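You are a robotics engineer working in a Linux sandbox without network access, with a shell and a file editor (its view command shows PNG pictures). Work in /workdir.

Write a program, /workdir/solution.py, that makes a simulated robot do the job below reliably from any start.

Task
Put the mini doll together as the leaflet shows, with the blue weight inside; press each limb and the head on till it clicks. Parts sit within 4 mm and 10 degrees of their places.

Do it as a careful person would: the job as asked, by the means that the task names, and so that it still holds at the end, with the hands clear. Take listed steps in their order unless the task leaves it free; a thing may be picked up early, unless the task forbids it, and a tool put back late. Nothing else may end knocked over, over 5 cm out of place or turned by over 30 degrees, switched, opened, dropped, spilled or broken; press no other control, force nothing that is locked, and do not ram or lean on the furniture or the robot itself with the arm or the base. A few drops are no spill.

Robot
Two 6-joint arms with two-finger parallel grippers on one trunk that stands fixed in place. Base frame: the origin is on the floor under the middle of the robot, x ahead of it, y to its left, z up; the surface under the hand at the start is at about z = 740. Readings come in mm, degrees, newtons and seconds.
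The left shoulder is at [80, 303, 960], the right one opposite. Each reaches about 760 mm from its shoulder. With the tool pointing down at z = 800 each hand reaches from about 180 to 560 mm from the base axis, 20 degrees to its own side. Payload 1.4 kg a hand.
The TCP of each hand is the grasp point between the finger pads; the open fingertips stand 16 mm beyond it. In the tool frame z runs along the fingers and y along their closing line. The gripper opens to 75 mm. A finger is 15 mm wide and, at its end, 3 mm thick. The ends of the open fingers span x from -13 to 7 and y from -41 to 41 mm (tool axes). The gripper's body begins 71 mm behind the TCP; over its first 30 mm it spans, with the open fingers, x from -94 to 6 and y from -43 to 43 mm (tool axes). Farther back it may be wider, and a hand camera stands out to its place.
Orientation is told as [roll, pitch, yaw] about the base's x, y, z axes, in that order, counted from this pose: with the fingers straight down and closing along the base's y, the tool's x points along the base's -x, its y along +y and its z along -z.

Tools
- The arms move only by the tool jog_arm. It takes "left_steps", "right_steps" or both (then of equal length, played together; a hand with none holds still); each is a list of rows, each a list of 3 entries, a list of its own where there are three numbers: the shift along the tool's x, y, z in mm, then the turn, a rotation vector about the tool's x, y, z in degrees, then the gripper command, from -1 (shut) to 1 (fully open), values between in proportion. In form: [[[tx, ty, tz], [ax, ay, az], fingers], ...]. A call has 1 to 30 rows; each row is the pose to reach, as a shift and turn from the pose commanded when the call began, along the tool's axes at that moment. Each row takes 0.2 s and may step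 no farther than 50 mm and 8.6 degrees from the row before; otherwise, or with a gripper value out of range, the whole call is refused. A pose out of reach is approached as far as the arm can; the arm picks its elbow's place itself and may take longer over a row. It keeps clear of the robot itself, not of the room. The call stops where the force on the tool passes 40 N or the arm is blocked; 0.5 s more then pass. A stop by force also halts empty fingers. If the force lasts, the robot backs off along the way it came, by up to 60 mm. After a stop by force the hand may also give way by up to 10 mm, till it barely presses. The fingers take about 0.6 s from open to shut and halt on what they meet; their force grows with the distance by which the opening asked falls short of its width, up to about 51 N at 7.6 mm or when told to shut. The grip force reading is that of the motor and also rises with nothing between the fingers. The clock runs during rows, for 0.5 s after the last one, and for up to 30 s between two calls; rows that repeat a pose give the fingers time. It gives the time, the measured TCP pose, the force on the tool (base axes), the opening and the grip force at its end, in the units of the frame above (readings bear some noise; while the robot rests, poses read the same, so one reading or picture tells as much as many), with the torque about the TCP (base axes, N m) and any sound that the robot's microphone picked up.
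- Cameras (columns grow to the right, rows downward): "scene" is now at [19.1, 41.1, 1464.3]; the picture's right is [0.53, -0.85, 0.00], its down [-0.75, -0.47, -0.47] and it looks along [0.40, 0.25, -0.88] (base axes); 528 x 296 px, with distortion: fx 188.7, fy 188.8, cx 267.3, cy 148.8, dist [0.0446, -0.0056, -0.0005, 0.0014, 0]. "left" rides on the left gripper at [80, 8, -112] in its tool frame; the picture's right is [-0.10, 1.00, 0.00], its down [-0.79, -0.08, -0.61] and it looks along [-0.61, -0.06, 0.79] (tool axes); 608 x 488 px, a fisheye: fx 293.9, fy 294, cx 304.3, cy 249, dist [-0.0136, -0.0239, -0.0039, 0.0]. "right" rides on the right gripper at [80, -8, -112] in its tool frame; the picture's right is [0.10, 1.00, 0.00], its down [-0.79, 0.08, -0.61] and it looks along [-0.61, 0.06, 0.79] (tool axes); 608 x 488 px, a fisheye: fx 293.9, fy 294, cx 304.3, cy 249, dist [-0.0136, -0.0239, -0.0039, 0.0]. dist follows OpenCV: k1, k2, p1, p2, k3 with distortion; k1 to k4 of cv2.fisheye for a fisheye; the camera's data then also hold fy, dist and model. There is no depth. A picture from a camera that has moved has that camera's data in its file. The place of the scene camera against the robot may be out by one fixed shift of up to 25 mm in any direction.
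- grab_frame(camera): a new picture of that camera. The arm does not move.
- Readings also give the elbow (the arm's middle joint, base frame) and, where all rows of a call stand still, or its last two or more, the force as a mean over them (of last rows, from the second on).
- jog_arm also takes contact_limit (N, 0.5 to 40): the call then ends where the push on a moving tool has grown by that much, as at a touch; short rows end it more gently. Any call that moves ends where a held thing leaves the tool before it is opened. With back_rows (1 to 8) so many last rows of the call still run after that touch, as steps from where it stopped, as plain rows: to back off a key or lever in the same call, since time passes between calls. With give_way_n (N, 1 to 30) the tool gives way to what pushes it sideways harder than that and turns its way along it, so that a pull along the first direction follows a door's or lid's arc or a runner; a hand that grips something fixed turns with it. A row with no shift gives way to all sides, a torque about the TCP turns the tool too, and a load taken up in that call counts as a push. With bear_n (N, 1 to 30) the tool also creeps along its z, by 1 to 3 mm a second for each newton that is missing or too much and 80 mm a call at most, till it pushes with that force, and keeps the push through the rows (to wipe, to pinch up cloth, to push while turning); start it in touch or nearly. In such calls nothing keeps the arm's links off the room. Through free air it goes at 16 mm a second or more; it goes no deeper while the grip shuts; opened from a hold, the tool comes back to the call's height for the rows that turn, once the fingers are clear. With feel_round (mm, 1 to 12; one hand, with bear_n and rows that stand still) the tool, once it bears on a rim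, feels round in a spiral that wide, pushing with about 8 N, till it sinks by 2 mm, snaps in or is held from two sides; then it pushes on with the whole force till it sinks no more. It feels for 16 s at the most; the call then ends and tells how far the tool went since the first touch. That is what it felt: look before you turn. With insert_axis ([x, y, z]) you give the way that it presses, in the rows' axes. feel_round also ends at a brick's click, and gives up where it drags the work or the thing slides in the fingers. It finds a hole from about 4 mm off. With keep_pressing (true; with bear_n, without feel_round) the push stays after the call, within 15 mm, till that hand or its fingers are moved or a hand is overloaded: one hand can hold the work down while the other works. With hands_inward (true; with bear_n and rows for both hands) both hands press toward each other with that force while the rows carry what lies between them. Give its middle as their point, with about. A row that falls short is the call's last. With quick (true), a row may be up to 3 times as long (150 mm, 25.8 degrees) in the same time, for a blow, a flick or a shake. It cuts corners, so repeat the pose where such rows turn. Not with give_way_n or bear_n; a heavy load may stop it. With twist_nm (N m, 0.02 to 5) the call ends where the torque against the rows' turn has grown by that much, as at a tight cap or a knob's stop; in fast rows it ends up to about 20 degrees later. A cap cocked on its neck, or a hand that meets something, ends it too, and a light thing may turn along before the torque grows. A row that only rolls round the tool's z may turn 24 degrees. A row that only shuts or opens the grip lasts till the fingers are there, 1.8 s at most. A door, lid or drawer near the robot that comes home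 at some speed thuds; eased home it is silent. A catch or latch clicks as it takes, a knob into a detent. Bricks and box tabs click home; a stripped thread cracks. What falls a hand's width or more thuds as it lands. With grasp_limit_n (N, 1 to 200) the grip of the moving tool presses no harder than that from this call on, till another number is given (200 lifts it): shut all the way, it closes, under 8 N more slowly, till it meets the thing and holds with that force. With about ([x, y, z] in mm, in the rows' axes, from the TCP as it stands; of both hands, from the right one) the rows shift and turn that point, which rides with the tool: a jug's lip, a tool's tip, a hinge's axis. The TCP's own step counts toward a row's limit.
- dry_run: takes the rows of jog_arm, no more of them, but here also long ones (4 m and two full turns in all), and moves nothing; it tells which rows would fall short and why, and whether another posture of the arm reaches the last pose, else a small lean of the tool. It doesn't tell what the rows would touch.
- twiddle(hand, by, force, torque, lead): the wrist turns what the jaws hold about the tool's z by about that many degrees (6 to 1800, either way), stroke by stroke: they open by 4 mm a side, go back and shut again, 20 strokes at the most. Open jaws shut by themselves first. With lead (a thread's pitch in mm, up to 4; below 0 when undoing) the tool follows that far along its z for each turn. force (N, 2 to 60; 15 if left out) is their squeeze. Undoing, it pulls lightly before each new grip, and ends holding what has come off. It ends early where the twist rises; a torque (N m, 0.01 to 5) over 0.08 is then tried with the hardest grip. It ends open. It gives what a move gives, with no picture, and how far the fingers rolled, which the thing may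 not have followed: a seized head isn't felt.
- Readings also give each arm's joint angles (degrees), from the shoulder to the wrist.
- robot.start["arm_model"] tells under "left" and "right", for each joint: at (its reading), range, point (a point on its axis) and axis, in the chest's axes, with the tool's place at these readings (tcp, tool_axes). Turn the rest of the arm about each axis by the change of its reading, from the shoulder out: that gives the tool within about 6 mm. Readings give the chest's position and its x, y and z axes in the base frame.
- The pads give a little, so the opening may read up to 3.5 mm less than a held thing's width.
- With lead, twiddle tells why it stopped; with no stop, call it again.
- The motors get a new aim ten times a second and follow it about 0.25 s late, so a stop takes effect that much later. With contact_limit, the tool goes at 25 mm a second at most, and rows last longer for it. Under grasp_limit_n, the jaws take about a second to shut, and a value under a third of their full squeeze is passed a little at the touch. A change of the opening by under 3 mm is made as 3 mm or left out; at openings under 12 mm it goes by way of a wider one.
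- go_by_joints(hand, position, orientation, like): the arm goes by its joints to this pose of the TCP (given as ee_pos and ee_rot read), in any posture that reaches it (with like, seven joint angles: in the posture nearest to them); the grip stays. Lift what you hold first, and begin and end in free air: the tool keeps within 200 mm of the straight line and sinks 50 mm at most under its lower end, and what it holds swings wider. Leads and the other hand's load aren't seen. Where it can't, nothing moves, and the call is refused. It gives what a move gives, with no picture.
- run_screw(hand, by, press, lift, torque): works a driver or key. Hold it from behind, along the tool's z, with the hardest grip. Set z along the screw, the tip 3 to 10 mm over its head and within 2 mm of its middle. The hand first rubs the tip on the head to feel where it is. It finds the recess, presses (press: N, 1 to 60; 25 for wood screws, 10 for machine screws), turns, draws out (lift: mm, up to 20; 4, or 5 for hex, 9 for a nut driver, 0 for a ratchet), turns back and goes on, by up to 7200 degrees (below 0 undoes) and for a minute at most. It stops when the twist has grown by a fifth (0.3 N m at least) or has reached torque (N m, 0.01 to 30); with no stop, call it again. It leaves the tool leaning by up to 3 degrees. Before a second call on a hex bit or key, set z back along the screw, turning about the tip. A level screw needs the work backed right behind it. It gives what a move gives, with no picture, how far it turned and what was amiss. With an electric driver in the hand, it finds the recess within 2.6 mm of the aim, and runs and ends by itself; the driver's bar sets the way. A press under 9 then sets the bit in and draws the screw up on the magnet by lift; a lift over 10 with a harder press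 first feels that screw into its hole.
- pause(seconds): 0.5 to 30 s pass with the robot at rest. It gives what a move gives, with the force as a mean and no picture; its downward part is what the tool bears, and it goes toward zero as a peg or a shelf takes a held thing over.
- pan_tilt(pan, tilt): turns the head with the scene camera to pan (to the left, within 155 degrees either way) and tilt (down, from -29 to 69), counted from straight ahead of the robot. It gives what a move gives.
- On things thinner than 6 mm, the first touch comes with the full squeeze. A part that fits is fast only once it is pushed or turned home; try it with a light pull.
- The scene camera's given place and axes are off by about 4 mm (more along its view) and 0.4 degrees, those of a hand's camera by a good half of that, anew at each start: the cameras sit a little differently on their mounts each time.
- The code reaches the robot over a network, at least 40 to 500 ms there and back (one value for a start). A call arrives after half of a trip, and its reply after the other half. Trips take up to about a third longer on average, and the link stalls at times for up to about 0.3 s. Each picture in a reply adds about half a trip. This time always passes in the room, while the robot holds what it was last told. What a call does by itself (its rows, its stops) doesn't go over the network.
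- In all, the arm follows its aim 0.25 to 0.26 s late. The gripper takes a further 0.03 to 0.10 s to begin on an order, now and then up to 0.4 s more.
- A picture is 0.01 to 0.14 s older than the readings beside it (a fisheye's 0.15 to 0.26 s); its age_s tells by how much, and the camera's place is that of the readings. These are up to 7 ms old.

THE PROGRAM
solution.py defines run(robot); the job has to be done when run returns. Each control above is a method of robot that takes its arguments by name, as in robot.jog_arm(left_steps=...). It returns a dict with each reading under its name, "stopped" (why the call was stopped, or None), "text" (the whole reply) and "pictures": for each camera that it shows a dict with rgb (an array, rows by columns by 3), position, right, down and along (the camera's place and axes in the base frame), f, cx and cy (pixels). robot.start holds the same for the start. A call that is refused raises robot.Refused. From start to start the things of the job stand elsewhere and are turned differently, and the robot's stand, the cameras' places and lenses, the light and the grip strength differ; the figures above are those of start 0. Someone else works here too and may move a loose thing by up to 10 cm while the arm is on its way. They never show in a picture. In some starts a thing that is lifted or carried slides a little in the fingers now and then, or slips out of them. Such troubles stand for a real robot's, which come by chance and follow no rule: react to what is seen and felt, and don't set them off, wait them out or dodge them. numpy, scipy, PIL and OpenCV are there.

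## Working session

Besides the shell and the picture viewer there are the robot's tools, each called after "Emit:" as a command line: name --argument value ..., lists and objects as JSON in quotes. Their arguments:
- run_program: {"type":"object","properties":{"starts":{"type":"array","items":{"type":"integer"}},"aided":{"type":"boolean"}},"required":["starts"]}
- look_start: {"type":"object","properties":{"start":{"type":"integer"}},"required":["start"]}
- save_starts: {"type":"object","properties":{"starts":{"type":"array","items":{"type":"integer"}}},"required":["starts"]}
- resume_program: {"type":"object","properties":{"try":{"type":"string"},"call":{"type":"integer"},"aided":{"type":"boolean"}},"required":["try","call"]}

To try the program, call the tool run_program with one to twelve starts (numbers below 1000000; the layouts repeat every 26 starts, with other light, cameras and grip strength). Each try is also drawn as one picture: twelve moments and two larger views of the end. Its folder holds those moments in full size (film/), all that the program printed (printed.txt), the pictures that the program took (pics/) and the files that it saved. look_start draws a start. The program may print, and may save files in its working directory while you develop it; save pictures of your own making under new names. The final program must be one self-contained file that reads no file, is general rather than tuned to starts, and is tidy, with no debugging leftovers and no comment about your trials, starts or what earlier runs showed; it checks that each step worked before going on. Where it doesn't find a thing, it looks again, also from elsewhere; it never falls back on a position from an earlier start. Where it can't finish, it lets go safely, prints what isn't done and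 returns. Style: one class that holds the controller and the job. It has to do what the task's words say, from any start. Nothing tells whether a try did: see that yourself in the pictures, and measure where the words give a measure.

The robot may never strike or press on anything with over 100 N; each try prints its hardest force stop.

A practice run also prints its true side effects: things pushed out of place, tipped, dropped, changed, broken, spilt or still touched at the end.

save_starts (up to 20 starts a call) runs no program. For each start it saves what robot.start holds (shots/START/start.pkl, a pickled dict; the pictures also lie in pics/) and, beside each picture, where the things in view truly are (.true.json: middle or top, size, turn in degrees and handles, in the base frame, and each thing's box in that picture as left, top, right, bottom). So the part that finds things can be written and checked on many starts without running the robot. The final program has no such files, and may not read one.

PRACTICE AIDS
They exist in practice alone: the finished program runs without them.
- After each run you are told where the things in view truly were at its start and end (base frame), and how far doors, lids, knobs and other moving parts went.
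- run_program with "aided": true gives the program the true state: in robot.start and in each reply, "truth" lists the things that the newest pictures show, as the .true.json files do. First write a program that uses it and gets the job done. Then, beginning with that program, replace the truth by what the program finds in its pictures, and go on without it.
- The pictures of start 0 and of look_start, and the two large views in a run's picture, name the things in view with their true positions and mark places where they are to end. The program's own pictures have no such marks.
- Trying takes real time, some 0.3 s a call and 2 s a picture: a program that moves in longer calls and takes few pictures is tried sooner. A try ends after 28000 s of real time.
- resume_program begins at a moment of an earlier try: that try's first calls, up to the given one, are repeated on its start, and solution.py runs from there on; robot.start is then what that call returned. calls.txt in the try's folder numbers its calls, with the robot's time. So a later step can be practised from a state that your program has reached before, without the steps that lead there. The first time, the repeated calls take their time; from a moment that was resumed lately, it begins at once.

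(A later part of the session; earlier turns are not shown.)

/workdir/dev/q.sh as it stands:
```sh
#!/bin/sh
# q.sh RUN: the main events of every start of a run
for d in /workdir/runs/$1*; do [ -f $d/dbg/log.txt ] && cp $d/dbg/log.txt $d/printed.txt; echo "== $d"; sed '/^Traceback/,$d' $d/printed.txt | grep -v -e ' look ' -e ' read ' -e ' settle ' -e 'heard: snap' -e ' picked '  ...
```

Emit:
run_program --starts '[240,241,242,243,244,245,246,247,248,249,250,251]'

```text
start 240: the program ran to its end; ended at 1212 s after 698 calls; force stops 0; side effects: none; picture: runs/072_start240/film.png
truly, at the start (base frame, mm): mini doll torso middle [329.0, 128.0, 788.0], turned -139.0 degrees; body weight middle [442.0, 182.0, 781.0], turned 114.0 degrees; mini doll leg middle [433.0, 126.0, 758.0], turned -11.0 degrees; mini doll leg middle [321.0, 38.0, 758.0], turned -23.0 degrees; mini doll arm middle [577.0, 182.0, 750.0], turned -153.0 degrees; mini doll arm middle [562.0, -45.0, 750.0], turned 148.0 degrees; mini doll head middle [493.0, -136.0, 774.0], turned -100.0 degrees; magnetic soother middle [499.0, 34.0, 748.0], turned 77.0 degrees; pink baby t-shirt middle [483.0, -500.0, 742.0], its own corners (two of the hem, then the upper outer ends) [[316.0, -653.0, 742.0], [288.0, -385.0, 745.0], [549.0, -283.0, 743.0], [593.0, -699.0, 743.0]], the middle of its top edge [643.0, -483.0, 742.0], 100% lying open
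truly, at the end (base frame, mm): mini doll torso middle [454.0, -197.0, 788.0], turned -84.0 degrees; mini doll leg middle [388.0, -173.0, 760.0], turned -119.0 degrees; mini doll leg middle [395.0, -235.0, 760.0], turned -80.0 degrees; mini doll arm middle [421.0, -155.0, 809.0], turned -160.0 degrees; mini doll arm middle [431.0, -246.0, 810.0], turned 172.0 degrees; mini doll head middle [451.0, -198.0, 862.0], turned -84.0 degrees; magnetic soother middle [411.0, -202.0, 846.0], turned -84.0 degrees; pink baby t-shirt middle [483.0, -500.0, 742.0], its own corners (two of the hem, then the upper outer ends) [[316.0, -653.0, 742.0], [288.0, -385.0, 745.0], [549.0, -283.0, 743.0], [593.0, -699.0, 743.0]], the middle of its top edge [643.0, -483.0, 742.0], 100% lying open
the torso has moved | The doll is put together.

start 241: the program ran to its end; ended at 1297 s after 780 calls; force stops 0; side effects: none; picture: runs/072_start241/film.png
truly, at the start (base frame, mm): mini doll torso middle [534.0, 263.0, 788.0], turned 5.0 degrees; body weight middle [709.0, 36.0, 781.0], turned -56.0 degrees; mini doll leg middle [474.0, 166.0, 758.0], turned -1.0 degrees; mini doll leg middle [496.0, -18.0, 758.0], turned -1.0 degrees; mini doll arm middle [630.0, 239.0, 750.0], turned 154.0 degrees; mini doll arm middle [700.0, -58.0, 750.0], turned -148.0 degrees; mini doll head middle [681.0, -245.0, 774.0], turned -63.0 degrees; magnetic soother middle [608.0, -69.0, 748.0], turned 106.0 degrees; pink baby t-shirt middle [633.0, -550.0, 742.0], its own corners (two of the hem, then the upper outer ends) [[466.0, -703.0, 742.0], [438.0, -435.0, 745.0], [699.0, -333.0, 743.0], [743.0, -749.0, 743.0]], the middle of its top edge [793.0, -533.0, 742.0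], 100% lying open
truly, at the end (base frame, mm): mini doll torso middle [536.0, -113.0, 788.0], turned -86.0 degrees; mini doll leg middle [471.0, -86.0, 760.0], turned -126.0 degrees; mini doll leg middle [475.0, -149.0, 760.0], turned 135.0 degrees; mini doll arm middle [505.0, -69.0, 809.0], turned -162.0 degrees; mini doll arm middle [511.0, -161.0, 810.0], turned 170.0 degrees; mini doll head middle [533.0, -113.0, 862.0], turned -86.0 degrees; magnetic soother middle [493.0, -116.0, 846.0], turned 94.0 degrees
the fingers missed the left arm | The doll is put together.

start 242: the program ran to its end; ended at 1507 s after 874 calls; force stops 0; side effects: none; picture: runs/072_start242/film.png
truly, at the start (base frame, mm): mini doll torso middle [381.0, 165.0, 788.0], turned 102.0 degrees; body weight middle [510.0, 328.0, 781.0], turned 147.0 degrees; mini doll leg middle [485.0, 267.0, 758.0], turned 17.0 degrees; mini doll leg middle [504.0, 48.0, 758.0], turned -4.0 degrees; mini doll arm middle [603.0, 143.0, 750.0], turned -167.0 degrees; mini doll arm middle [632.0, 32.0, 750.0], turned 161.0 degrees; mini doll head middle [645.0, -178.0, 774.0], turned -25.0 degrees; magnetic soother middle [421.0, 62.0, 748.0], turned -82.0 degrees
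truly, at the end (base frame, mm): mini doll torso middle [529.0, -145.0, 788.0], turned -77.0 degrees; mini doll leg middle [460.0, -129.0, 760.0], turned 91.0 degrees; mini doll leg middle [474.0, -190.0, 760.0], turned 158.0 degrees; mini doll arm middle [491.0, -107.0, 810.0], turned -153.0 degrees; mini doll arm middle [512.0, -196.0, 810.0], turned 179.0 degrees; mini doll head middle [526.0, -146.0, 862.0], turned -77.0 degrees; magnetic soother middle [487.0, -155.0, 846.0], turned 103.0 degrees; pink baby t-shirt middle [583.0, -500.0, 742.0], its own corners (two of the hem, then the upper outer ends) [[416.0, -653.0, 742.0], [388.0, -385.0, 745.0], [649.0, -283.0, 743.0], [693.0, -699.0, 743.0]], the middle of its top edge [743.0, -483.0, 742.0], 100% lying open
the left arm won't enter; the left hand was stopped | The doll is put together.

start 243: the program ran to its end; ended at 1239 s after 770 calls; force stops 0; side effects: none; picture: runs/072_start243/film.png
truly, at the start (base frame, mm): mini doll torso middle [519.0, -178.0, 788.0], turned -174.0 degrees; body weight middle [483.0, -23.0, 781.0], turned 114.0 degrees; mini doll leg middle [531.0, 257.0, 758.0], turned 31.0 degrees; mini doll leg middle [616.0, -183.0, 758.0], turned 41.0 degrees; mini doll arm middle [539.0, 170.0, 750.0], turned -145.0 degrees; mini doll arm middle [626.0, -83.0, 750.0], turned -168.0 degrees; mini doll head middle [600.0, -282.0, 774.0], turned -57.0 degrees; magnetic soother middle [631.0, 80.0, 748.0], turned -54.0 degrees
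truly, at the end (base frame, mm): mini doll torso middle [530.0, 59.0, 788.0], turned -89.0 degrees; mini doll leg middle [466.0, 89.0, 760.0], turned -117.0 degrees; mini doll leg middle [467.0, 26.0, 760.0], turned 115.0 degrees; mini doll arm middle [501.0, 104.0, 809.0], turned -165.0 degrees; mini doll arm middle [502.0, 12.0, 810.0], turned 167.0 degrees; mini doll head middle [527.0, 58.0, 862.0], turned -90.0 degrees; magnetic soother middle [486.0, 58.0, 846.0], turned 90.0 degrees
the weight has slid in the fingers; no room to set the left arm down; the left arm has slid in the fingers | The doll is put together.

start 244: the program ran to its end; ended at 1232 s after 666 calls; force stops 0; side effects: none; picture: runs/072_start244/film.png
truly, at the start (base frame, mm): mini doll torso middle [464.0, 153.0, 788.0], turned -141.0 degrees; body weight middle [543.0, 154.0, 781.0], turned -44.0 degrees; mini doll leg middle [435.0, 289.0, 758.0], turned 23.0 degrees; mini doll leg middle [455.0, -4.0, 758.0], turned 14.0 degrees; mini doll arm middle [667.0, 327.0, 750.0], turned -144.0 degrees; mini doll arm middle [552.0, 3.0, 750.0], turned 165.0 degrees; mini doll head middle [646.0, 204.0, 774.0], turned 57.0 degrees; magnetic soother middle [607.0, -91.0, 748.0], turned 166.0 degrees; pink baby t-shirt middle [584.0, -450.0, 742.0], its own corners (two of the hem, then the upper outer ends) [[417.0, -603.0, 742.0], [388.0, -335.0, 745.0], [649.0, -232.0, 743.0], [693.0, -648.0, 743.0]], the middle of its top edge [743.0, -433.0, 742.0], 100% lying open
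truly, at the end (base frame, mm): mini doll torso middle [488.0, 97.0, 788.0], turned -89.0 degrees; mini doll leg middle [425.0, 127.0, 760.0], turned 72.0 degrees; mini doll leg middle [426.0, 64.0, 760.0], turned -77.0 degrees; mini doll arm middle [459.0, 142.0, 809.0], turned -165.0 degrees; mini doll arm middle [461.0, 50.0, 810.0], turned 167.0 degrees; mini doll head middle [485.0, 97.0, 862.0], turned -89.0 degrees; magnetic soother middle [445.0, 96.0, 846.0], turned -89.0 degrees; pink baby t-shirt middle [584.0, -450.0, 742.0], its own corners (two of the hem, then the upper outer ends) [[417.0, -603.0, 742.0], [388.0, -335.0, 745.0], [649.0, -232.0, 743.0], [693.0, -648.0, 743.0]], the middle of its top edge [743.0, -433.0, 742.0], 100% lying open
 | The doll is put together.

start 245: the program ran to its end; ended at 1376 s after 637 calls; force stops 0; side effects: none; picture: runs/072_start245/film.png
truly, at the start (base frame, mm): mini doll torso middle [414.0, 358.0, 788.0], turned 106.0 degrees; body weight middle [448.0, 94.0, 781.0], turned -175.0 degrees; mini doll leg middle [540.0, 321.0, 758.0], turned -21.0 degrees; mini doll leg middle [381.0, -40.0, 758.0], turned 43.0 degrees; mini doll arm middle [476.0, 163.0, 750.0], turned -156.0 degrees; mini doll arm middle [615.0, 56.0, 750.0], turned -167.0 degrees; mini doll head middle [553.0, -160.0, 774.0], turned -105.0 degrees; magnetic soother middle [350.0, 114.0, 748.0], turned 76.0 degrees
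truly, at the end (base frame, mm): mini doll torso middle [464.0, -120.0, 788.0], turned -75.0 degrees; mini doll leg middle [411.0, -166.0, 760.0], turned 152.0 degrees; mini doll leg middle [395.0, -105.0, 760.0], turned -102.0 degrees; mini doll arm middle [425.0, -83.0, 810.0], turned -151.0 degrees; mini doll arm middle [448.0, -171.0, 809.0], turned -179.0 degrees; mini doll head middle [461.0, -120.0, 862.0], turned -77.0 degrees; magnetic soother middle [422.0, -129.0, 846.0], turned 103.0 degrees; pink baby t-shirt middle [533.0, -500.0, 742.0], its own corners (two of the hem, then the upper outer ends) [[366.0, -653.0, 742.0], [338.0, -385.0, 745.0], [599.0, -283.0, 743.0], [643.0, -699.0, 743.0]], the middle of its top edge [693.0, -483.0, 742.0], 100% lying open
the soother has moved | The doll is put together.

start 246: the program ran to its end; ended at 1358 s after 653 calls; force stops 0; side effects: none; picture: runs/072_start246/film.png
truly, at the start (base frame, mm): mini doll torso middle [450.0, 279.0, 788.0], turned -101.0 degrees; body weight middle [478.0, -22.0, 781.0], turned -18.0 degrees; mini doll leg middle [348.0, 206.0, 758.0], turned 23.0 degrees; mini doll leg middle [364.0, -174.0, 758.0], turned 20.0 degrees; mini doll arm middle [557.0, 176.0, 750.0], turned -168.0 degrees; mini doll arm middle [516.0, -90.0, 750.0], turned -155.0 degrees; mini doll head middle [534.0, 52.0, 774.0], turned -144.0 degrees; magnetic soother middle [336.0, 83.0, 748.0], turned -171.0 degrees; pink baby t-shirt middle [434.0, -550.0, 742.0], its own corners (two of the hem, then the upper outer ends) [[267.0, -703.0, 742.0], [238.0, -435.0, 745.0], [499.0, -332.0, 743.0], [543.0, -748.0, 743.0]], the middle of its top edge [593.0, -533.0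, 742.0], 100% lying open
truly, at the end (base frame, mm): mini doll torso middle [499.0, 197.0, 788.0], turned -91.0 degrees; mini doll leg middle [437.0, 229.0, 760.0], turned 72.0 degrees; mini doll leg middle [436.0, 167.0, 760.0], turned -100.0 degrees; mini doll arm middle [472.0, 243.0, 809.0], turned -167.0 degrees; mini doll arm middle [470.0, 152.0, 810.0], turned 165.0 degrees; mini doll head middle [496.0, 197.0, 862.0], turned -90.0 degrees; magnetic soother middle [456.0, 197.0, 846.0], turned -90.0 degrees; pink baby t-shirt middle [434.0, -550.0, 742.0], its own corners (two of the hem, then the upper outer ends) [[267.0, -703.0, 742.0], [238.0, -435.0, 745.0], [499.0, -332.0, 743.0], [543.0, -748.0, 743.0]], the middle of its top edge [593.0, -533.0, 742.0], 100% lying open
 | The doll is put together.

start 247: the program ran to its end; ended at 466 s after 143 calls; force stops 0; side effects: none; picture: runs/072_start247/film.png
truly, at the start (base frame, mm): mini doll torso middle [491.0, 185.0, 788.0], turned 13.0 degrees; body weight middle [683.0, -13.0, 781.0], turned 3.0 degrees; mini doll leg middle [511.0, 100.0, 758.0], turned -18.0 degrees; mini doll leg middle [472.0, -202.0, 758.0], turned 7.0 degrees; mini doll arm middle [627.0, 139.0, 750.0], turned 150.0 degrees; mini doll arm middle [666.0, -172.0, 750.0], turned -169.0 degrees; mini doll head middle [676.0, -291.0, 774.0], turned 17.0 degrees
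truly, at the end (base frame, mm): mini doll torso middle [545.0, -97.0, 788.0], turned -86.0 degrees; body weight middle [652.0, -55.0, 751.0], turned -25.0 degrees; mini doll leg middle [511.0, 100.0, 758.0], turned -18.0 degrees; mini doll leg middle [472.0, -202.0, 758.0], turned 7.0 degrees; mini doll arm middle [627.0, 139.0, 750.0], turned 150.0 degrees; mini doll arm middle [666.0, -172.0, 750.0], turned -169.0 degrees; mini doll head middle [676.0, -291.0, 774.0], turned 17.0 degrees; magnetic soother middle [686.0, -74.0, 748.0], turned -96.0 degrees
the weight slipped out; the soother is in the way; the soother is in the way; the soother is in the way; the soother is in the way; the soother is in the way; the soother is in the way; the soother is in the way; the soother is in the way; the soother is in the way; the soother is in the way; the soother is in the way; the soother is in the way; the soother is in the way; the soother is in the way | Not fitted: weight, leg, leg, left arm, right arm, head, soother

start 248: the program ran to its end; ended at 1274 s after 786 calls; force stops 0; side effects: none; picture: runs/072_start248/film.png
truly, at the start (base frame, mm): mini doll torso middle [545.0, -193.0, 788.0], turned 166.0 degrees; body weight middle [744.0, 110.0, 781.0], turned -93.0 degrees; mini doll leg middle [498.0, 246.0, 758.0], turned 13.0 degrees; mini doll leg middle [524.0, 6.0, 758.0], turned -5.0 degrees; mini doll arm middle [625.0, 155.0, 750.0], turned 153.0 degrees; mini doll arm middle [703.0, -38.0, 750.0], turned 174.0 degrees; mini doll head middle [503.0, 100.0, 774.0], turned 76.0 degrees
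truly, at the end (base frame, mm): mini doll torso middle [533.0, -149.0, 788.0], turned -86.0 degrees; mini doll leg middle [468.0, -122.0, 760.0], turned -166.0 degrees; mini doll leg middle [472.0, -184.0, 760.0], turned 121.0 degrees; mini doll arm middle [501.0, -105.0, 810.0], turned -162.0 degrees; mini doll arm middle [507.0, -196.0, 809.0], turned 170.0 degrees; mini doll head middle [530.0, -149.0, 862.0], turned -87.0 degrees; magnetic soother middle [490.0, -151.0, 846.0], turned -87.0 degrees
 | The doll is put together.

start 249: the program ran to its end; ended at 1323 s after 724 calls; force stops 0; side effects: none; picture: runs/072_start249/film.png
truly, at the start (base frame, mm): mini doll torso middle [479.0, 90.0, 788.0], turned 88.0 degrees; body weight middle [725.0, 358.0, 781.0], turned 135.0 degrees; mini doll leg middle [587.0, 177.0, 758.0], turned 10.0 degrees; mini doll leg middle [613.0, 105.0, 758.0], turned 3.0 degrees; mini doll arm middle [529.0, 269.0, 750.0], turned 155.0 degrees; mini doll arm middle [654.0, 10.0, 750.0], turned 163.0 degrees; mini doll head middle [594.0, -159.0, 774.0], turned -26.0 degrees; pink baby t-shirt middle [633.0, -450.0, 742.0], its own corners (two of the hem, then the upper outer ends) [[466.0, -603.0, 742.0], [438.0, -335.0, 745.0], [699.0, -233.0, 743.0], [743.0, -649.0, 743.0]], the middle of its top edge [793.0, -433.0, 742.0], 100% lying open
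truly, at the end (base frame, mm): mini doll torso middle [498.0, 70.0, 788.0], turned -106.0 degrees; mini doll leg middle [446.0, 118.0, 760.0], turned 52.0 degrees; mini doll leg middle [428.0, 57.0, 760.0], turned 98.0 degrees; mini doll arm middle [483.0, 122.0, 809.0], turned 178.0 degrees; mini doll arm middle [458.0, 34.0, 810.0], turned 150.0 degrees; mini doll head middle [495.0, 71.0, 862.0], turned -106.0 degrees; magnetic soother middle [456.0, 82.0, 846.0], turned 74.0 degrees; pink baby t-shirt middle [633.0, -450.0, 742.0], its own corners (two of the hem, then the upper outer ends) [[466.0, -603.0, 742.0], [438.0, -335.0, 745.0], [699.0, -233.0, 743.0], [743.0, -649.0, 743.0]], the middle of its top edge [793.0, -433.0, 742.0], 100% lying open
no room to set the soother down | The doll is put together.

start 250: the program ran to its end; ended at 2399 s after 1269 calls; force stops 0; side effects: none; picture: runs/072_start250/film.png
truly, at the start (base frame, mm): mini doll torso middle [431.0, 127.0, 788.0], turned 46.0 degrees; body weight middle [495.0, 359.0, 781.0], turned -167.0 degrees; mini doll leg middle [435.0, 286.0, 758.0], turned 0.0 degrees; mini doll leg middle [457.0, -35.0, 758.0], turned 2.0 degrees; mini doll arm middle [601.0, 157.0, 750.0], turned -161.0 degrees; mini doll arm middle [581.0, -22.0, 750.0], turned -166.0 degrees; mini doll head middle [480.0, -130.0, 774.0], turned 32.0 degrees; magnetic soother middle [539.0, -234.0, 748.0], turned 139.0 degrees; pink baby t-shirt middle [533.0, -500.0, 742.0], its own corners (two of the hem, then the upper outer ends) [[366.0, -653.0, 742.0], [338.0, -385.0, 745.0], [599.0, -283.0, 743.0], [643.0, -699.0, 743.0]], the middle of its top edge [693.0, -483.0, 742.0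], 100% lying open
truly, at the end (base frame, mm): mini doll torso middle [484.0, 163.0, 788.0], turned -7.0 degrees; mini doll leg middle [445.0, 105.0, 760.0], turned -32.0 degrees; mini doll leg middle [508.0, 97.0, 760.0], turned 11.0 degrees; mini doll arm middle [435.0, 141.0, 810.0], turned -83.0 degrees; mini doll arm middle [526.0, 129.0, 810.0], turned -111.0 degrees; mini doll head middle [484.0, 160.0, 862.0], turned -8.0 degrees; magnetic soother middle [478.0, 120.0, 846.0], turned 172.0 degrees; pink baby t-shirt middle [533.0, -500.0, 742.0], its own corners (two of the hem, then the upper outer ends) [[366.0, -653.0, 742.0], [338.0, -385.0, 745.0], [599.0, -283.0, 743.0], [643.0, -699.0, 743.0]], the middle of its top edge [693.0, -483.0, 742.0], 100% lying open
the leg has slid in the fingers; the right arm has slid in the fingers; the left hand was stopped; the right hand was stopped; not found: head; the left hand was stopped | The doll is put together.

start 251: the program ran to its end; ended at 1899 s after 1005 calls; force stops 0; side effects: none; picture: runs/072_start251/film.png
truly, at the start (base frame, mm): mini doll torso middle [558.0, 302.0, 788.0], turned 166.0 degrees; body weight middle [714.0, 120.0, 781.0], turned -61.0 degrees; mini doll leg middle [459.0, 165.0, 758.0], turned 11.0 degrees; mini doll leg middle [548.0, -65.0, 758.0], turned 6.0 degrees; mini doll arm middle [536.0, 87.0, 750.0], turned -175.0 degrees; mini doll arm middle [682.0, -130.0, 750.0], turned 170.0 degrees; mini doll head middle [563.0, -190.0, 774.0], turned -154.0 degrees; magnetic soother middle [698.0, 48.0, 748.0], turned -76.0 degrees; pink baby t-shirt middle [633.0, -550.0, 742.0], its own corners (two of the hem, then the upper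 outer ends) [[466.0, -703.0, 742.0], [438.0, -435.0, 745.0], [699.0, -333.0, 743.0], [743.0, -749.0, 743.0]], the middle of its top edge [793.0, -533.0, 742.0], 100% lying open
truly, at the end (base frame, mm): mini doll torso middle [547.0, 29.0, 788.0], turned -85.0 degrees; mini doll leg middle [487.0, -8.0, 760.0], turned -68.0 degrees; mini doll leg middle [482.0, 55.0, 760.0], turned 80.0 degrees; mini doll arm middle [515.0, 72.0, 809.0], turned -161.0 degrees; mini doll arm middle [523.0, -19.0, 809.0], turned 171.0 degrees; mini doll head middle [544.0, 29.0, 862.0], turned -86.0 degrees; magnetic soother middle [504.0, 26.0, 846.0], turned -86.0 degrees
lost sight of the right arm or of the doll; lost sight of the right arm or of the doll; lost sight of the right arm or of the doll; the right hand was stopped | The doll is put together.
```

```bash
cd /workdir/dev; cp -r ../src ../old/src_run072; sh q.sh 072_start247 | cut -c1-2500; sh q.sh 072_start250 | cut -c1-5000; sh q.sh 072_start251 | cut -c1-3500;  sh q.sh 072_start242 | cut -c1-2500; sh q.sh 072_start241 | cut -c1-2000
```

```text
== /workdir/runs/072_start247
#37 PICK left torso tilt 48;#54 PUT [ 540 -98 740 -0 -0 -175];#74 PICK left weight tilt 56;#96 STOPPED stopped in row 6 (left hand): the held thing left the tool; the commanded pose is now the measured one;#96 FORGET weight;Setback: the weight slipped out;#96 RECOVER [assemble, assemble, travel, check];#105 FOUND weight [630 -96 753 -90 23 -19] merit 0.90;#113 FOUND weight [667 -25 750 89 -19 -19] merit 0.84;Setback: the soother is in the way;#113 RECOVER [prepare, prepare, restage, move, clear_away, restage, move, clear_away, restage, move, clear_away, restage, move, cl;Not fitted: weight, leg, leg, left arm, right arm, head, soother;
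== /workdir/runs/072_start250
#36 PICK left torso tilt 24;#57 PUT [ 485 157 740 0 0 -169];#78 PICK left weight tilt 16;#127 PICK right leg tilt 48;#200 PICK left leg tilt 48;Setback: the leg has slid in the fingers;#331 RECOVER [assemble, assemble, press, press, engage, check_grasp];#344 PICK left leg tilt 52;#347 PUT [411 223 753 3 -2 101 ];#363 PICK left leg tilt 48;#431 PICK left right arm tilt 48;Setback: the right arm has slid in the fingers;#458 RECOVER [assemble, assemble, check_grasp];#463 PICK left right arm tilt 46;#463 PUT [457 285 752 -5 -3 158];#477 PICK left right arm tilt 48;#548 PICK right left arm tilt 24;#565 PUT [ 522 -10 752 5 -3 -148];#580 PICK right left arm tilt 48;#652 PICK right head tilt 24;#668 PUT [454 -40 740 0 -0 90];#683 PICK left head tilt 16;#703 STOPPED stopped in row 6 (left hand): the held thing left the tool; the commanded pose is now the measured one;Setback: the left hand was stopped;#703 RECOVER [assemble, assemble, pick, pick, check];#707 FORGET head;#716 FOUND head [ 447 -29 772 -101 -20 60] merit 0.96;#722 PICK right head tilt 56;#746 STOPPED stopped in row 6 (right hand): the held thing left the tool; the commanded pose is now the measured one;Setback: the right hand was stopped;#746 RECOVER [prepare, prepare, restage, move, pick, pick, check];#749 FORGET head;Setback: not found: head;#902 RECOVER [];#943 FOUND head [284 47 776 -1 109 61] merit 0.92;#948 PICK left torso tilt 24;#969 PUT [485 154 740 0 0 -96];#999 PICK left head tilt 56;#1020 PUT [497 266 740 -0 -0 -22];#1021 STOPPED stopped in row 6 (left hand): the held thing left the tool; the commanded pose is now the measured one;Setback: the left hand was stopped;#1021 RECOVER [prepare, prepare, restage, move, put_down, put_down, travel, check];#1024 FORGET head;#1082 FOUND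 head [318 268 769 91 12 -35] merit 0.85;#1090 PICK right head tilt 52;#1113 PUT [441 -38 740 -0 -0 31 ];#1129 FORGET head;#1132 FOUND head [443 -39 740 -0 0 31] merit 0.92;#1138 PICK left head tilt 16;#1195 PICK right soother tilt -24;
== /workdir/runs/072_start251
#39 PICK left torso tilt 16;#53 PUT [463 42 740 -0 -0 167];#70 PICK left weight tilt 56;#118 PICK left leg tilt 48;#239 PICK right leg tilt 48;#303 pulse leg (8, 0) True ;#316 PICK left right arm tilt 48;Setback: lost sight of the right arm or of the doll;#390 RECOVER [assemble, assemble, hold, hold, watch, watch];#403 PICK left right arm tilt 45;Setback: lost sight of the right arm or of the doll;#459 RECOVER [assemble, assemble, hold, hold, watch, watch];#469 PICK left right arm tilt 44;Setback: lost sight of the right arm or of the doll;#524 RECOVER [assemble, assemble, hold, hold, watch, watch];#537 PICK left right arm tilt 44;#539 PUT [505 120 752 -5 0 88];#556 PICK left torso tilt 32;#573 PUT [ 544 28 740 0 -0 -174];#598 PICK left right arm tilt 44;#676 PICK right left arm tilt 40;#694 PUT [ 589 -280 752 5 -0 -103];#711 PICK right left arm tilt 48;#782 PICK left soother tilt 52;#809 PUT [551 249 740 0 -0 78];#824 PICK right head tilt 40;#839 STOPPED stopped in row 6 (right hand): the held thing left the tool; the commanded pose is now the measured one;Setback: the right hand was stopped;#839 RECOVER [assemble, assemble, pick, pick, check];#842 FORGET head;#849 FOUND head [ 553 -193 740 0 -0 105] merit 0.93;#857 PICK right head tilt 40;#902 PICK left soother tilt -24;
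== /workdir/runs/072_start242
#38 PICK right torso tilt 40;#62 PUT [ 502 -134 740 0 0 -171];#81 PICK left weight tilt 48;#164 PICK left leg tilt 48;#249 PICK right leg tilt 48;#394 PICK right torso tilt 24;#410 PUT [ 522 -154 740 -0 -0 -174];#431 PICK left left arm tilt 40;#452 PUT [ 642 11 752 5 -4 -164];#469 PICK right left arm tilt 48;#571 FOUND right arm [598 113 752 -4 3 14] merit 0.78;Setback: the left arm won't enter;#575 RECOVER [assemble, assemble, engage];#580 PICK right left arm tilt 43;#597 FOUND right arm [598 108 752 -4 3 15] merit 0.80;#600 FOUND right arm [597 117 752 -3 4 3] merit 0.81;#645 PICK left right arm tilt 48;Setback: the left hand was stopped;#651 RECOVER [assemble, assemble, pick, pick, grip, check];#656 PICK left right arm tilt 24;#672 PUT [603 122 752 -5 -2 142];#687 PICK left right arm tilt 44;#767 PICK right head tilt 32;#818 PICK right soother tilt -24;
== /workdir/runs/072_start241
#42 PICK left torso tilt 44;#60 PUT [ 525 -116 740 0 0 -176 ];#78 PICK left weight tilt 60;#104 PUT [ 521 -218 740 -0 -0 -5];#129 PICK right weight tilt 24;#184 PICK right leg tilt 48;#278 PICK left leg tilt 48;#356 PICK right left arm tilt 48;#378 FORGET left arm;Setback: the fingers missed the left arm;#378 RECOVER [prepare, prepare, restage, move, pick, pick, grip];#387 FOUND left arm [693 -33 752 4 2 -49] merit 0.93;#396 PICK left right arm tilt 32;#413 PUT [641 199 752 -5 -2 146];#428 PICK left right arm tilt 48;#502 PICK right left arm tilt 48;#523 PUT [ 585 -214 752 5 -0 -99];#623 PICK left soother tilt 52;#642 PUT [533 31 740 -0 -0 21];#657 PICK right head tilt 40;#700 pulse head (8, 0) True ;#708 PICK left soother tilt -24;
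```

View /workdir/runs/072_start247/film.png

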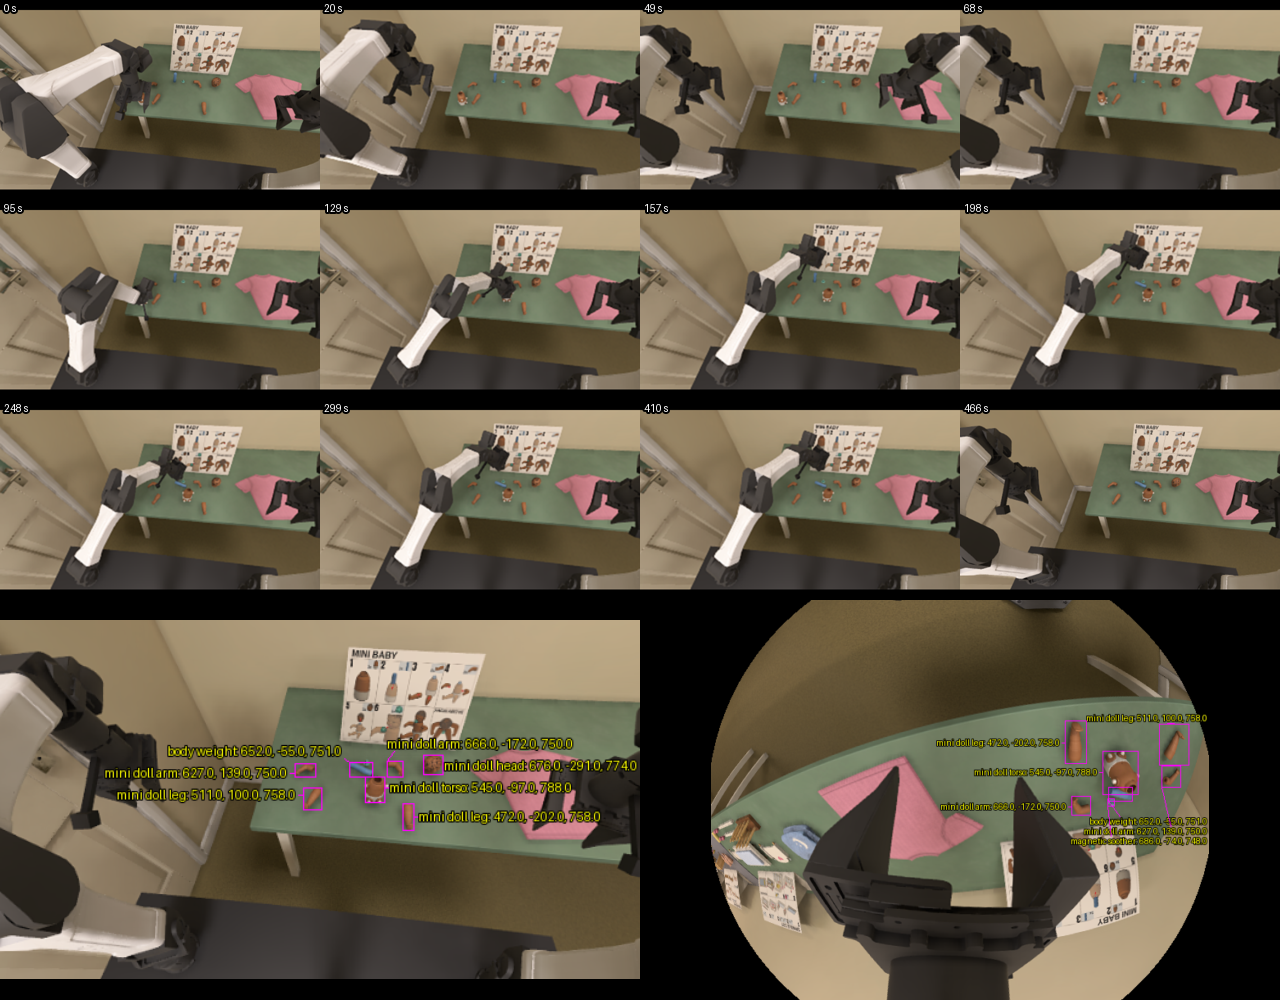

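```bash
cd /workdir; for d in runs/072*; do echo $d $(stat -c '%y' $d/dbg/$(ls $d/dbg | head -1) | cut -c12-19) $(stat -c '%y' $d/film.png | cut -c12-19); done; ls -la --time-style=full-iso old/src_3018/a_geometry.py src/n_skills.py; grep -h -A0 -e ' picked ' -e 'PICK.*head' -e 'left the tool' runs/072_start25[01]/dbg/log.txt | grep -A2 'PICK.*head' | cut -c1-150; sed -n '/^#683 /,/^#749 /p' runs/072_start250/dbg/log.txt | cut -c1-160
```

```text
runs/072_start240 18:43:33 00:00:00
runs/072_start241 18:43:34 00:00:00
runs/072_start242 18:44:01 00:00:00
runs/072_start243 18:43:33 00:00:00
runs/072_start244 18:43:48 00:00:00
runs/072_start245 18:44:02 00:00:00
runs/072_start246 18:44:02 00:00:00
runs/072_start247 18:43:46 00:00:00
runs/072_start248 18:43:46 00:00:00
runs/072_start249 18:43:35 00:00:00
runs/072_start250 18:43:46 00:00:00
runs/072_start251 18:44:01 00:00:00
-rw-r--r-- 1 agent agent  8374 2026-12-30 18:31:48.269579748 +0000 old/src_3018/a_geometry.py
-rw-r--r-- 1 agent agent 15334 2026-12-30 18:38:44.843093750 +0000 src/n_skills.py
#652 PICK right head at [ 473.49 -131.2   739.85    0.02   -0.06  -58.26] tilt 24
--
#668 picked 54.7 [ 1.05  1.32  3.08  0.03 -0.72  0.21]
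--
#683 PICK left head at [451.91 -41.35 740.11  -0.36   0.78  89.52] tilt 16
--
#703 STOPPED stopped in row 6 (left hand): the held thing left the tool; the commanded pose is now the measured one
--
#722 PICK right head at [ 446.86  -28.79  772.53 -101.89  -19.14   60.35] tilt 56
--
#746 STOPPED stopped in row 6 (right hand): the held thing left the tool; the commanded pose is now the measured one
--
#999 PICK left head at [282.99  49.17 774.99   1.46 104.9   56.9 ] tilt 56
--
#1020 picked 52.7 [ -5.74  -6.78  -1.12 -10.49   6.94  -2.14]
--
#1090 PICK right head at [318.79 266.   767.89  89.71   9.76 -34.38] tilt 52
--
#1113 picked 57.1 [ 1.02 -1.27 -0.25 -0.43 -1.45 -0.07]
--
#1138 PICK left head at [443.67 -39.23 739.97  -0.05   0.07  30.89] tilt 16
--
#1156 picked 59.8 [0.31 0.08 1.1  0.21 0.25 0.19]
--
#824 PICK right head at [ 562.44 -191.81  740.      0.36   -0.02  116.36] tilt 40
--
#839 STOPPED stopped in row 6 (right hand): the held thing left the tool; the commanded pose is now the measured one
--
#857 PICK right head at [ 553.44 -193.79  739.98    0.12    0.05  104.46] tilt 40
--
#871 picked 54.5 [0.85 0.08 2.35 0.19 0.29 0.1 ]
#683 look right True torso:0.86/147/0 head:0.95/283/0 leg:0.98/68/0 leg:0.98/117/0
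#683 put [-0.88  2.38  0.11  0.27  0.72 -0.72]
#683 JOB head
#683 PICK left head at [451.91 -41.35 740.11  -0.36   0.78  89.52] tilt 16
#689 look left True head:0.96/288/2 sooth:0.96/20/0
#692 look left True head:0.97/374/1
#695 look left True head:0.97/396/1
#697 look left True head:0.97/416/0
#702 look left True head:0.95/360/0
#703 STOPPED stopped in row 6 (left hand): the held thing left the tool; the commanded pose is now the measured one
Setback: the left hand was stopped
#703 RECOVER [('assemble', 2532), ('assemble', 2281), ('pick', 2516), ('pick', 2092), ('check', 1596)]
#707 FORGET head
#716 FOUND head [ 447.  -29.  772. -101.  -20.   60.] merit 0.96
#716 look left True torso:0.65/147/0 head:0.98/235/0 !weigh:0.94/17/0 leg:0.93/165/1 leg:0.94/159/0 lefta:0.92/87/0 right:0.96/141/0 sooth:0.88/55/4
#720 look left True torso:0.86/83/0 head:0.98/324/0 leg:0.94/68/0 leg:1.07/148/0 lefta:0.96/86/1
#722 look left True torso:0.74/314/2 head:0.98/303/0 weigh:0.95/48/0 leg:0.93/226/0 lefta:0.94/185/0
#722 PICK right head at [ 446.86  -28.79  772.53 -101.89  -19.14   60.35] tilt 56
#727 look right True torso:0.81/260/0 head:0.92/346/1 weigh:0.92/43/0 leg:0.90/237/0 lefta:0.88/148/0 sooth:0.84/35/1
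#731 look right True torso:0.84/271/2 head:0.81/335/1 weigh:0.91/43/0 leg:0.90/217/0 lefta:0.90/131/0 sooth:0.75/34/0
#734 look right True torso:0.83/242/2 head:0.75/328/0 weigh:0.95/43/0 leg:0.87/199/0 lefta:0.82/151/1 sooth:0.62/34/0
#738 look right True torso:0.83/200/2 head:0.88/305/0 weigh:0.83/43/0 leg:0.82/182/0 lefta:0.81/104/0 sooth:0.63/34/0
#745 look right True torso:0.82/205/2 head:0.84/221/1 weigh:0.77/44/0 leg:0.84/182/0 lefta:0.74/158/0 sooth:0.67/34/0
#746 STOPPED stopped in row 6 (right hand): the held thing left the tool; the commanded pose is now the measured one
Setback: the right hand was stopped
#746 RECOVER [('prepare', 2524), ('prepare', 2029), ('restage', 1940), ('move', 1880), ('pick', 2516), ('pick', 2092), ('check', 1596)]
#749 FORGET head
```

```bash
cd /workdir; sed -n '/^#3[6-9][0-9] /p' runs/072_start251/dbg/log.txt | cut -c1-180; echo; sed -n '/^#469 /,/^#575 /p' runs/072_start242/dbg/log.txt | grep -v ' look ' | cut -c1-150;  sed -n '/^#645 /,/^#656 /p' runs/072_start242/dbg/log.txt | cut -c1-200; sed -n '/^#356 /,/^#387 /p' runs/072_start241/dbg/log.txt | cut -c1-160
```

```text
#361 look right True torso:0.80/281/0 head:0.99/146/0 weigh:0.97/41/0 lefta:0.92/88/0 right:0.96/100/0
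#362 look left False torso:0.71/250/0 head:0.99/87/0 weigh:0.88/29/0 leg:0.73/146/0 leg:0.63/311/0 lefta:0.89/152/0 !right:0.46/142/1 sooth:0.91/41/0
#362 read [ 2.05 -0.02  0.26] seen [ 2.57  0.09 -0.22  0.42  0.22 -0.17] F [-2.8  1.1 -0.2]
#364 look right True torso:0.81/284/0 head:0.99/146/0 weigh:0.97/41/0 lefta:0.89/88/0 right:0.96/101/0
#365 look left False torso:0.69/253/0 head:0.99/87/0 !weigh:0.78/30/0 leg:0.69/149/0 leg:0.61/314/0 lefta:0.89/152/0 !right:0.48/138/1 sooth:0.92/41/0
#365 read [ 1.89 -1.46 -0.5 ] seen [2.97 0.06 0.2  0.15 0.12 0.19] F [-0.8  0.5  1.1]
#365 HOLD
#370 look right True torso:0.92/391/2 weigh:0.88/61/0 leg:0.96/166/0 leg:0.94/203/2 right:0.87/98/0 sooth:0.90/39/1
#377 look right True torso:0.92/537/1 !weigh:0.42/25/0 leg:0.89/335/1 leg:0.89/153/0 right:0.90/72/0 sooth:0.93/44/0
#379 look right True torso:0.84/485/1 leg:0.86/364/0 leg:0.93/121/0 right:0.94/34/0 sooth:0.93/43/0
#382 look right True torso:0.74/411/2 leg:0.88/394/0 leg:0.94/60/0 !right:0.86/24/0 sooth:0.91/42/0
#385 look right False torso:0.71/318/0 leg:0.83/390/6 leg:0.92/65/0 sooth:0.93/42/0
#386 look left False torso:0.63/199/0 head:0.98/90/1 leg:0.72/146/0 leg:0.62/314/0 lefta:0.92/152/0 !right:0.43/130/1 sooth:0.90/41/0
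#387 look right False torso:0.71/319/0 leg:0.83/390/5 leg:0.91/68/0 sooth:0.94/42/0
#388 look left False torso:0.62/206/0 head:0.99/90/0 !weigh:0.56/15/0 leg:0.71/147/0 leg:0.62/311/0 lefta:0.92/152/0 !right:0.44/127/0 sooth:0.92/41/0
#389 look right False torso:0.71/326/1 leg:0.84/390/0 leg:0.89/61/0 sooth:0.92/42/0
#390 look left False torso:0.65/198/0 head:0.99/89/0 !weigh:0.59/15/0 leg:0.75/146/0 leg:0.65/312/0 lefta:0.92/152/0 !right:0.42/127/0 sooth:0.92/41/0
#390 RECOVER [('assemble', 2532), ('assemble', 2300), ('hold', 2526), ('hold', 2211), ('watch', 2521), ('watch', 2178)]

#469 put [-0.9   3.8   0.62 -0.65 -0.07 -0.16]
#469 JOB left arm
#469 PICK right left arm at [ 644.33    7.94  753.29    5.47   -3.27 -164.66] tilt 48
#487 picked 22.6 [ 1.3   0.53 -0.18 -2.17  0.92  0.24]
#496 read [31.92 -0.25  9.58] seen [30.68 -0.82  9.01 -1.28  0.64  1.27] F [-2.2  0.3  0.5]
#501 read [11.15  1.94 -0.44] seen [13.8   2.69 -0.41  0.31 -0.29 -0.23] F [ 0.8 -0.4  0.4]
#506 read [11.   -1.71  0.71] seen [11.18 -1.63  0.61  0.07 -0.19  0.17] F [ 4.2 -1.2 -1.4]
#510 read [12.   -1.38 -0.52] seen [11.69 -1.36 -0.45  0.18  0.02  0.09] F [ 1.5 -0.1  0.1]
#514 read [10.27  1.28  0.3 ] seen [10.47  1.51  0.79  0.45 -0.03  0.31] F [-3.7 -0.2  0.1]
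#518 read [12.07 -1.8   0.34] seen [11.72 -2.2  -0.24 -0.12 -0.1  -0.02] F [ 2.9 -1.1 -0.6]
#522 read [11.2   0.57 -0.39] seen [11.3   0.59  0.3   0.4  -0.16  0.03] F [-2.4 -0.6 -0.4]
#525 read [4.65 4.51 0.83] seen [ 8.38  2.68 -0.31 -0.34  0.85 -3.42] F [-1.9  0.4 -0.8]
#530 read [10.09  2.6   3.78] seen [ 9.12  1.33  4.11  1.59 -0.64 -0.92] F [ 1.5 -0.2 -0.7]
#534 read [10.13 -3.6  -4.21] seen [ 9.89 -3.62 -2.88 -0.08  0.26 -0.12] F [0.2 0.2 1.7]
#538 read [11.73 -0.98  0.13] seen [11.94 -1.43 -1.09  0.14 -0.26  0.  ] F [ 2.6 -0.8 -1. ]
#543 read [10.45  1.16 -0.39] seen [10.33  1.59  0.82  0.2  -0.18 -0.13] F [-3.2 -0.3  0.9]
#548 read [11.14  4.35  3.34] seen [11.18  4.18  3.05  1.04 -0.13  0.05] F [1.  0.2 0.3]
#552 read [11.26 -2.63 -1.02] seen [11.38 -2.88 -1.56 -0.1  -0.01  0.05] F [ 4.7  0.  -0.9]
#556 read [10.93 -0.22  1.18] seen [10.72 -0.31  1.27  0.14  0.02 -0.09] F [ 3.9 -1.  -0.9]
#559 read [ 4.39  0.17 -1.64] seen [ 6.33 -0.74 -0.43  0.41 -0.1  -1.74] F [-1.2 -1.8  1.7]
#564 read [11.22 -1.46  0.37] seen [10.56 -2.06 -0.57 -0.07  0.21 -0.11] F [ 3.4 -0.9 -0.6]
#568 read [11.01 -0.78  0.26] seen [11.18 -0.66  0.72  0.05 -0.02  0.14] F [ 2.4 -0.7 -0.5]
#571 FOUND right arm [598. 113. 752.  -4.   3.  14.] merit 0.78
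#571 read [ 4.81 -0.58 -0.83] seen [ 5.95 -1.07 -0.18  0.01  0.   -0.7 ] F [ 2.  -1.8 -0.4]
#645 done left arm [ 1.28  0.54  0.14  0.23 -0.4  -1.62]
#645 JOB right arm
#645 PICK left right arm at [618.73 117.53 753.11  -4.91   2.36 102.83] tilt 48
#648 look left True torso:0.71/199/3 head:0.95/137/0 !weigh:0.94/19/0 leg:0.94/116/0 leg:0.86/51/0 !lefta:0.65/22/0 right:0.88/314/0 sooth:0.91/41/0
Setback: the left hand was stopped
#651 RECOVER [('assemble', 2532), ('assemble', 2281), ('pick', 2516), ('pick', 2089), ('grip', 2066), ('check', 1596)]
#656 PICK left right arm at [620.64 117.6  752.58  -6.49   1.81 101.74] tilt 24
#356 done leg [ 0.96  0.19 -0.15  0.14 -0.2   0.39]
#356 PICK right left arm at [702.26 -33.91 751.75   4.53   2.17 -58.14] tilt 48
#359 look right True lefta:0.91/237/1 right:0.91/119/0 sooth:0.82/100/0
#362 look right True lefta:0.89/240/2 right:0.95/121/0 sooth:0.82/100/0
#364 look right True lefta:0.86/179/7 right:0.93/119/0 sooth:0.89/85/0
#367 look right True lefta:0.88/151/1 right:0.92/125/1 sooth:0.93/89/0
#378 FORGET left arm
Setback: the fingers missed the left arm
#378 RECOVER [('prepare', 2524), ('prepare', 2029), ('restage', 1940), ('move', 1880), ('pick', 2516), ('pick', 2089), ('grip', 2072)]
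#387 FOUND left arm [693. -33. 752.   4.   2. -49.] merit 0.93
```

```bash
cd /workdir; for d in runs/072*; do echo -n "$(stat -c '%y' $d/dbg/$(ls $d/dbg/ | grep pic | tail -1) | cut -c12-19) "; done; echo; cd dev; ls ../runs/072_start241/dbg | grep '^037.*jpg'; python3 - <<'E'
import glob,cv2,numpy as np
ims=[]
for r,n in (('251',386),('251',385),('250',697),('250',702),('250',738),('250',745)):
    f=glob.glob('/workdir/runs/072_start%s/dbg/%04d_*.jpg'%(r,n))[0]; im=cv2.imread(f)[100:800,260:960]; im=cv2.resize(im,(600,600),interpolation=cv2.INTER_AREA); cv2.putText(im,r+' '+str(n),(5,20),0,.7,(0,255,255),2); ims.append(im)
cv2.imwrite('/workdir/tmp/a.png',np.vstack([np.hstack(ims[:3]),np.hstack(ims[3:])]))
E
```

```text
19:10:02 19:10:16 19:16:48 19:11:03 19:09:54 19:11:23 19:11:57 18:48:56 19:10:33 19:10:59 19:28:17 19:24:41 
```

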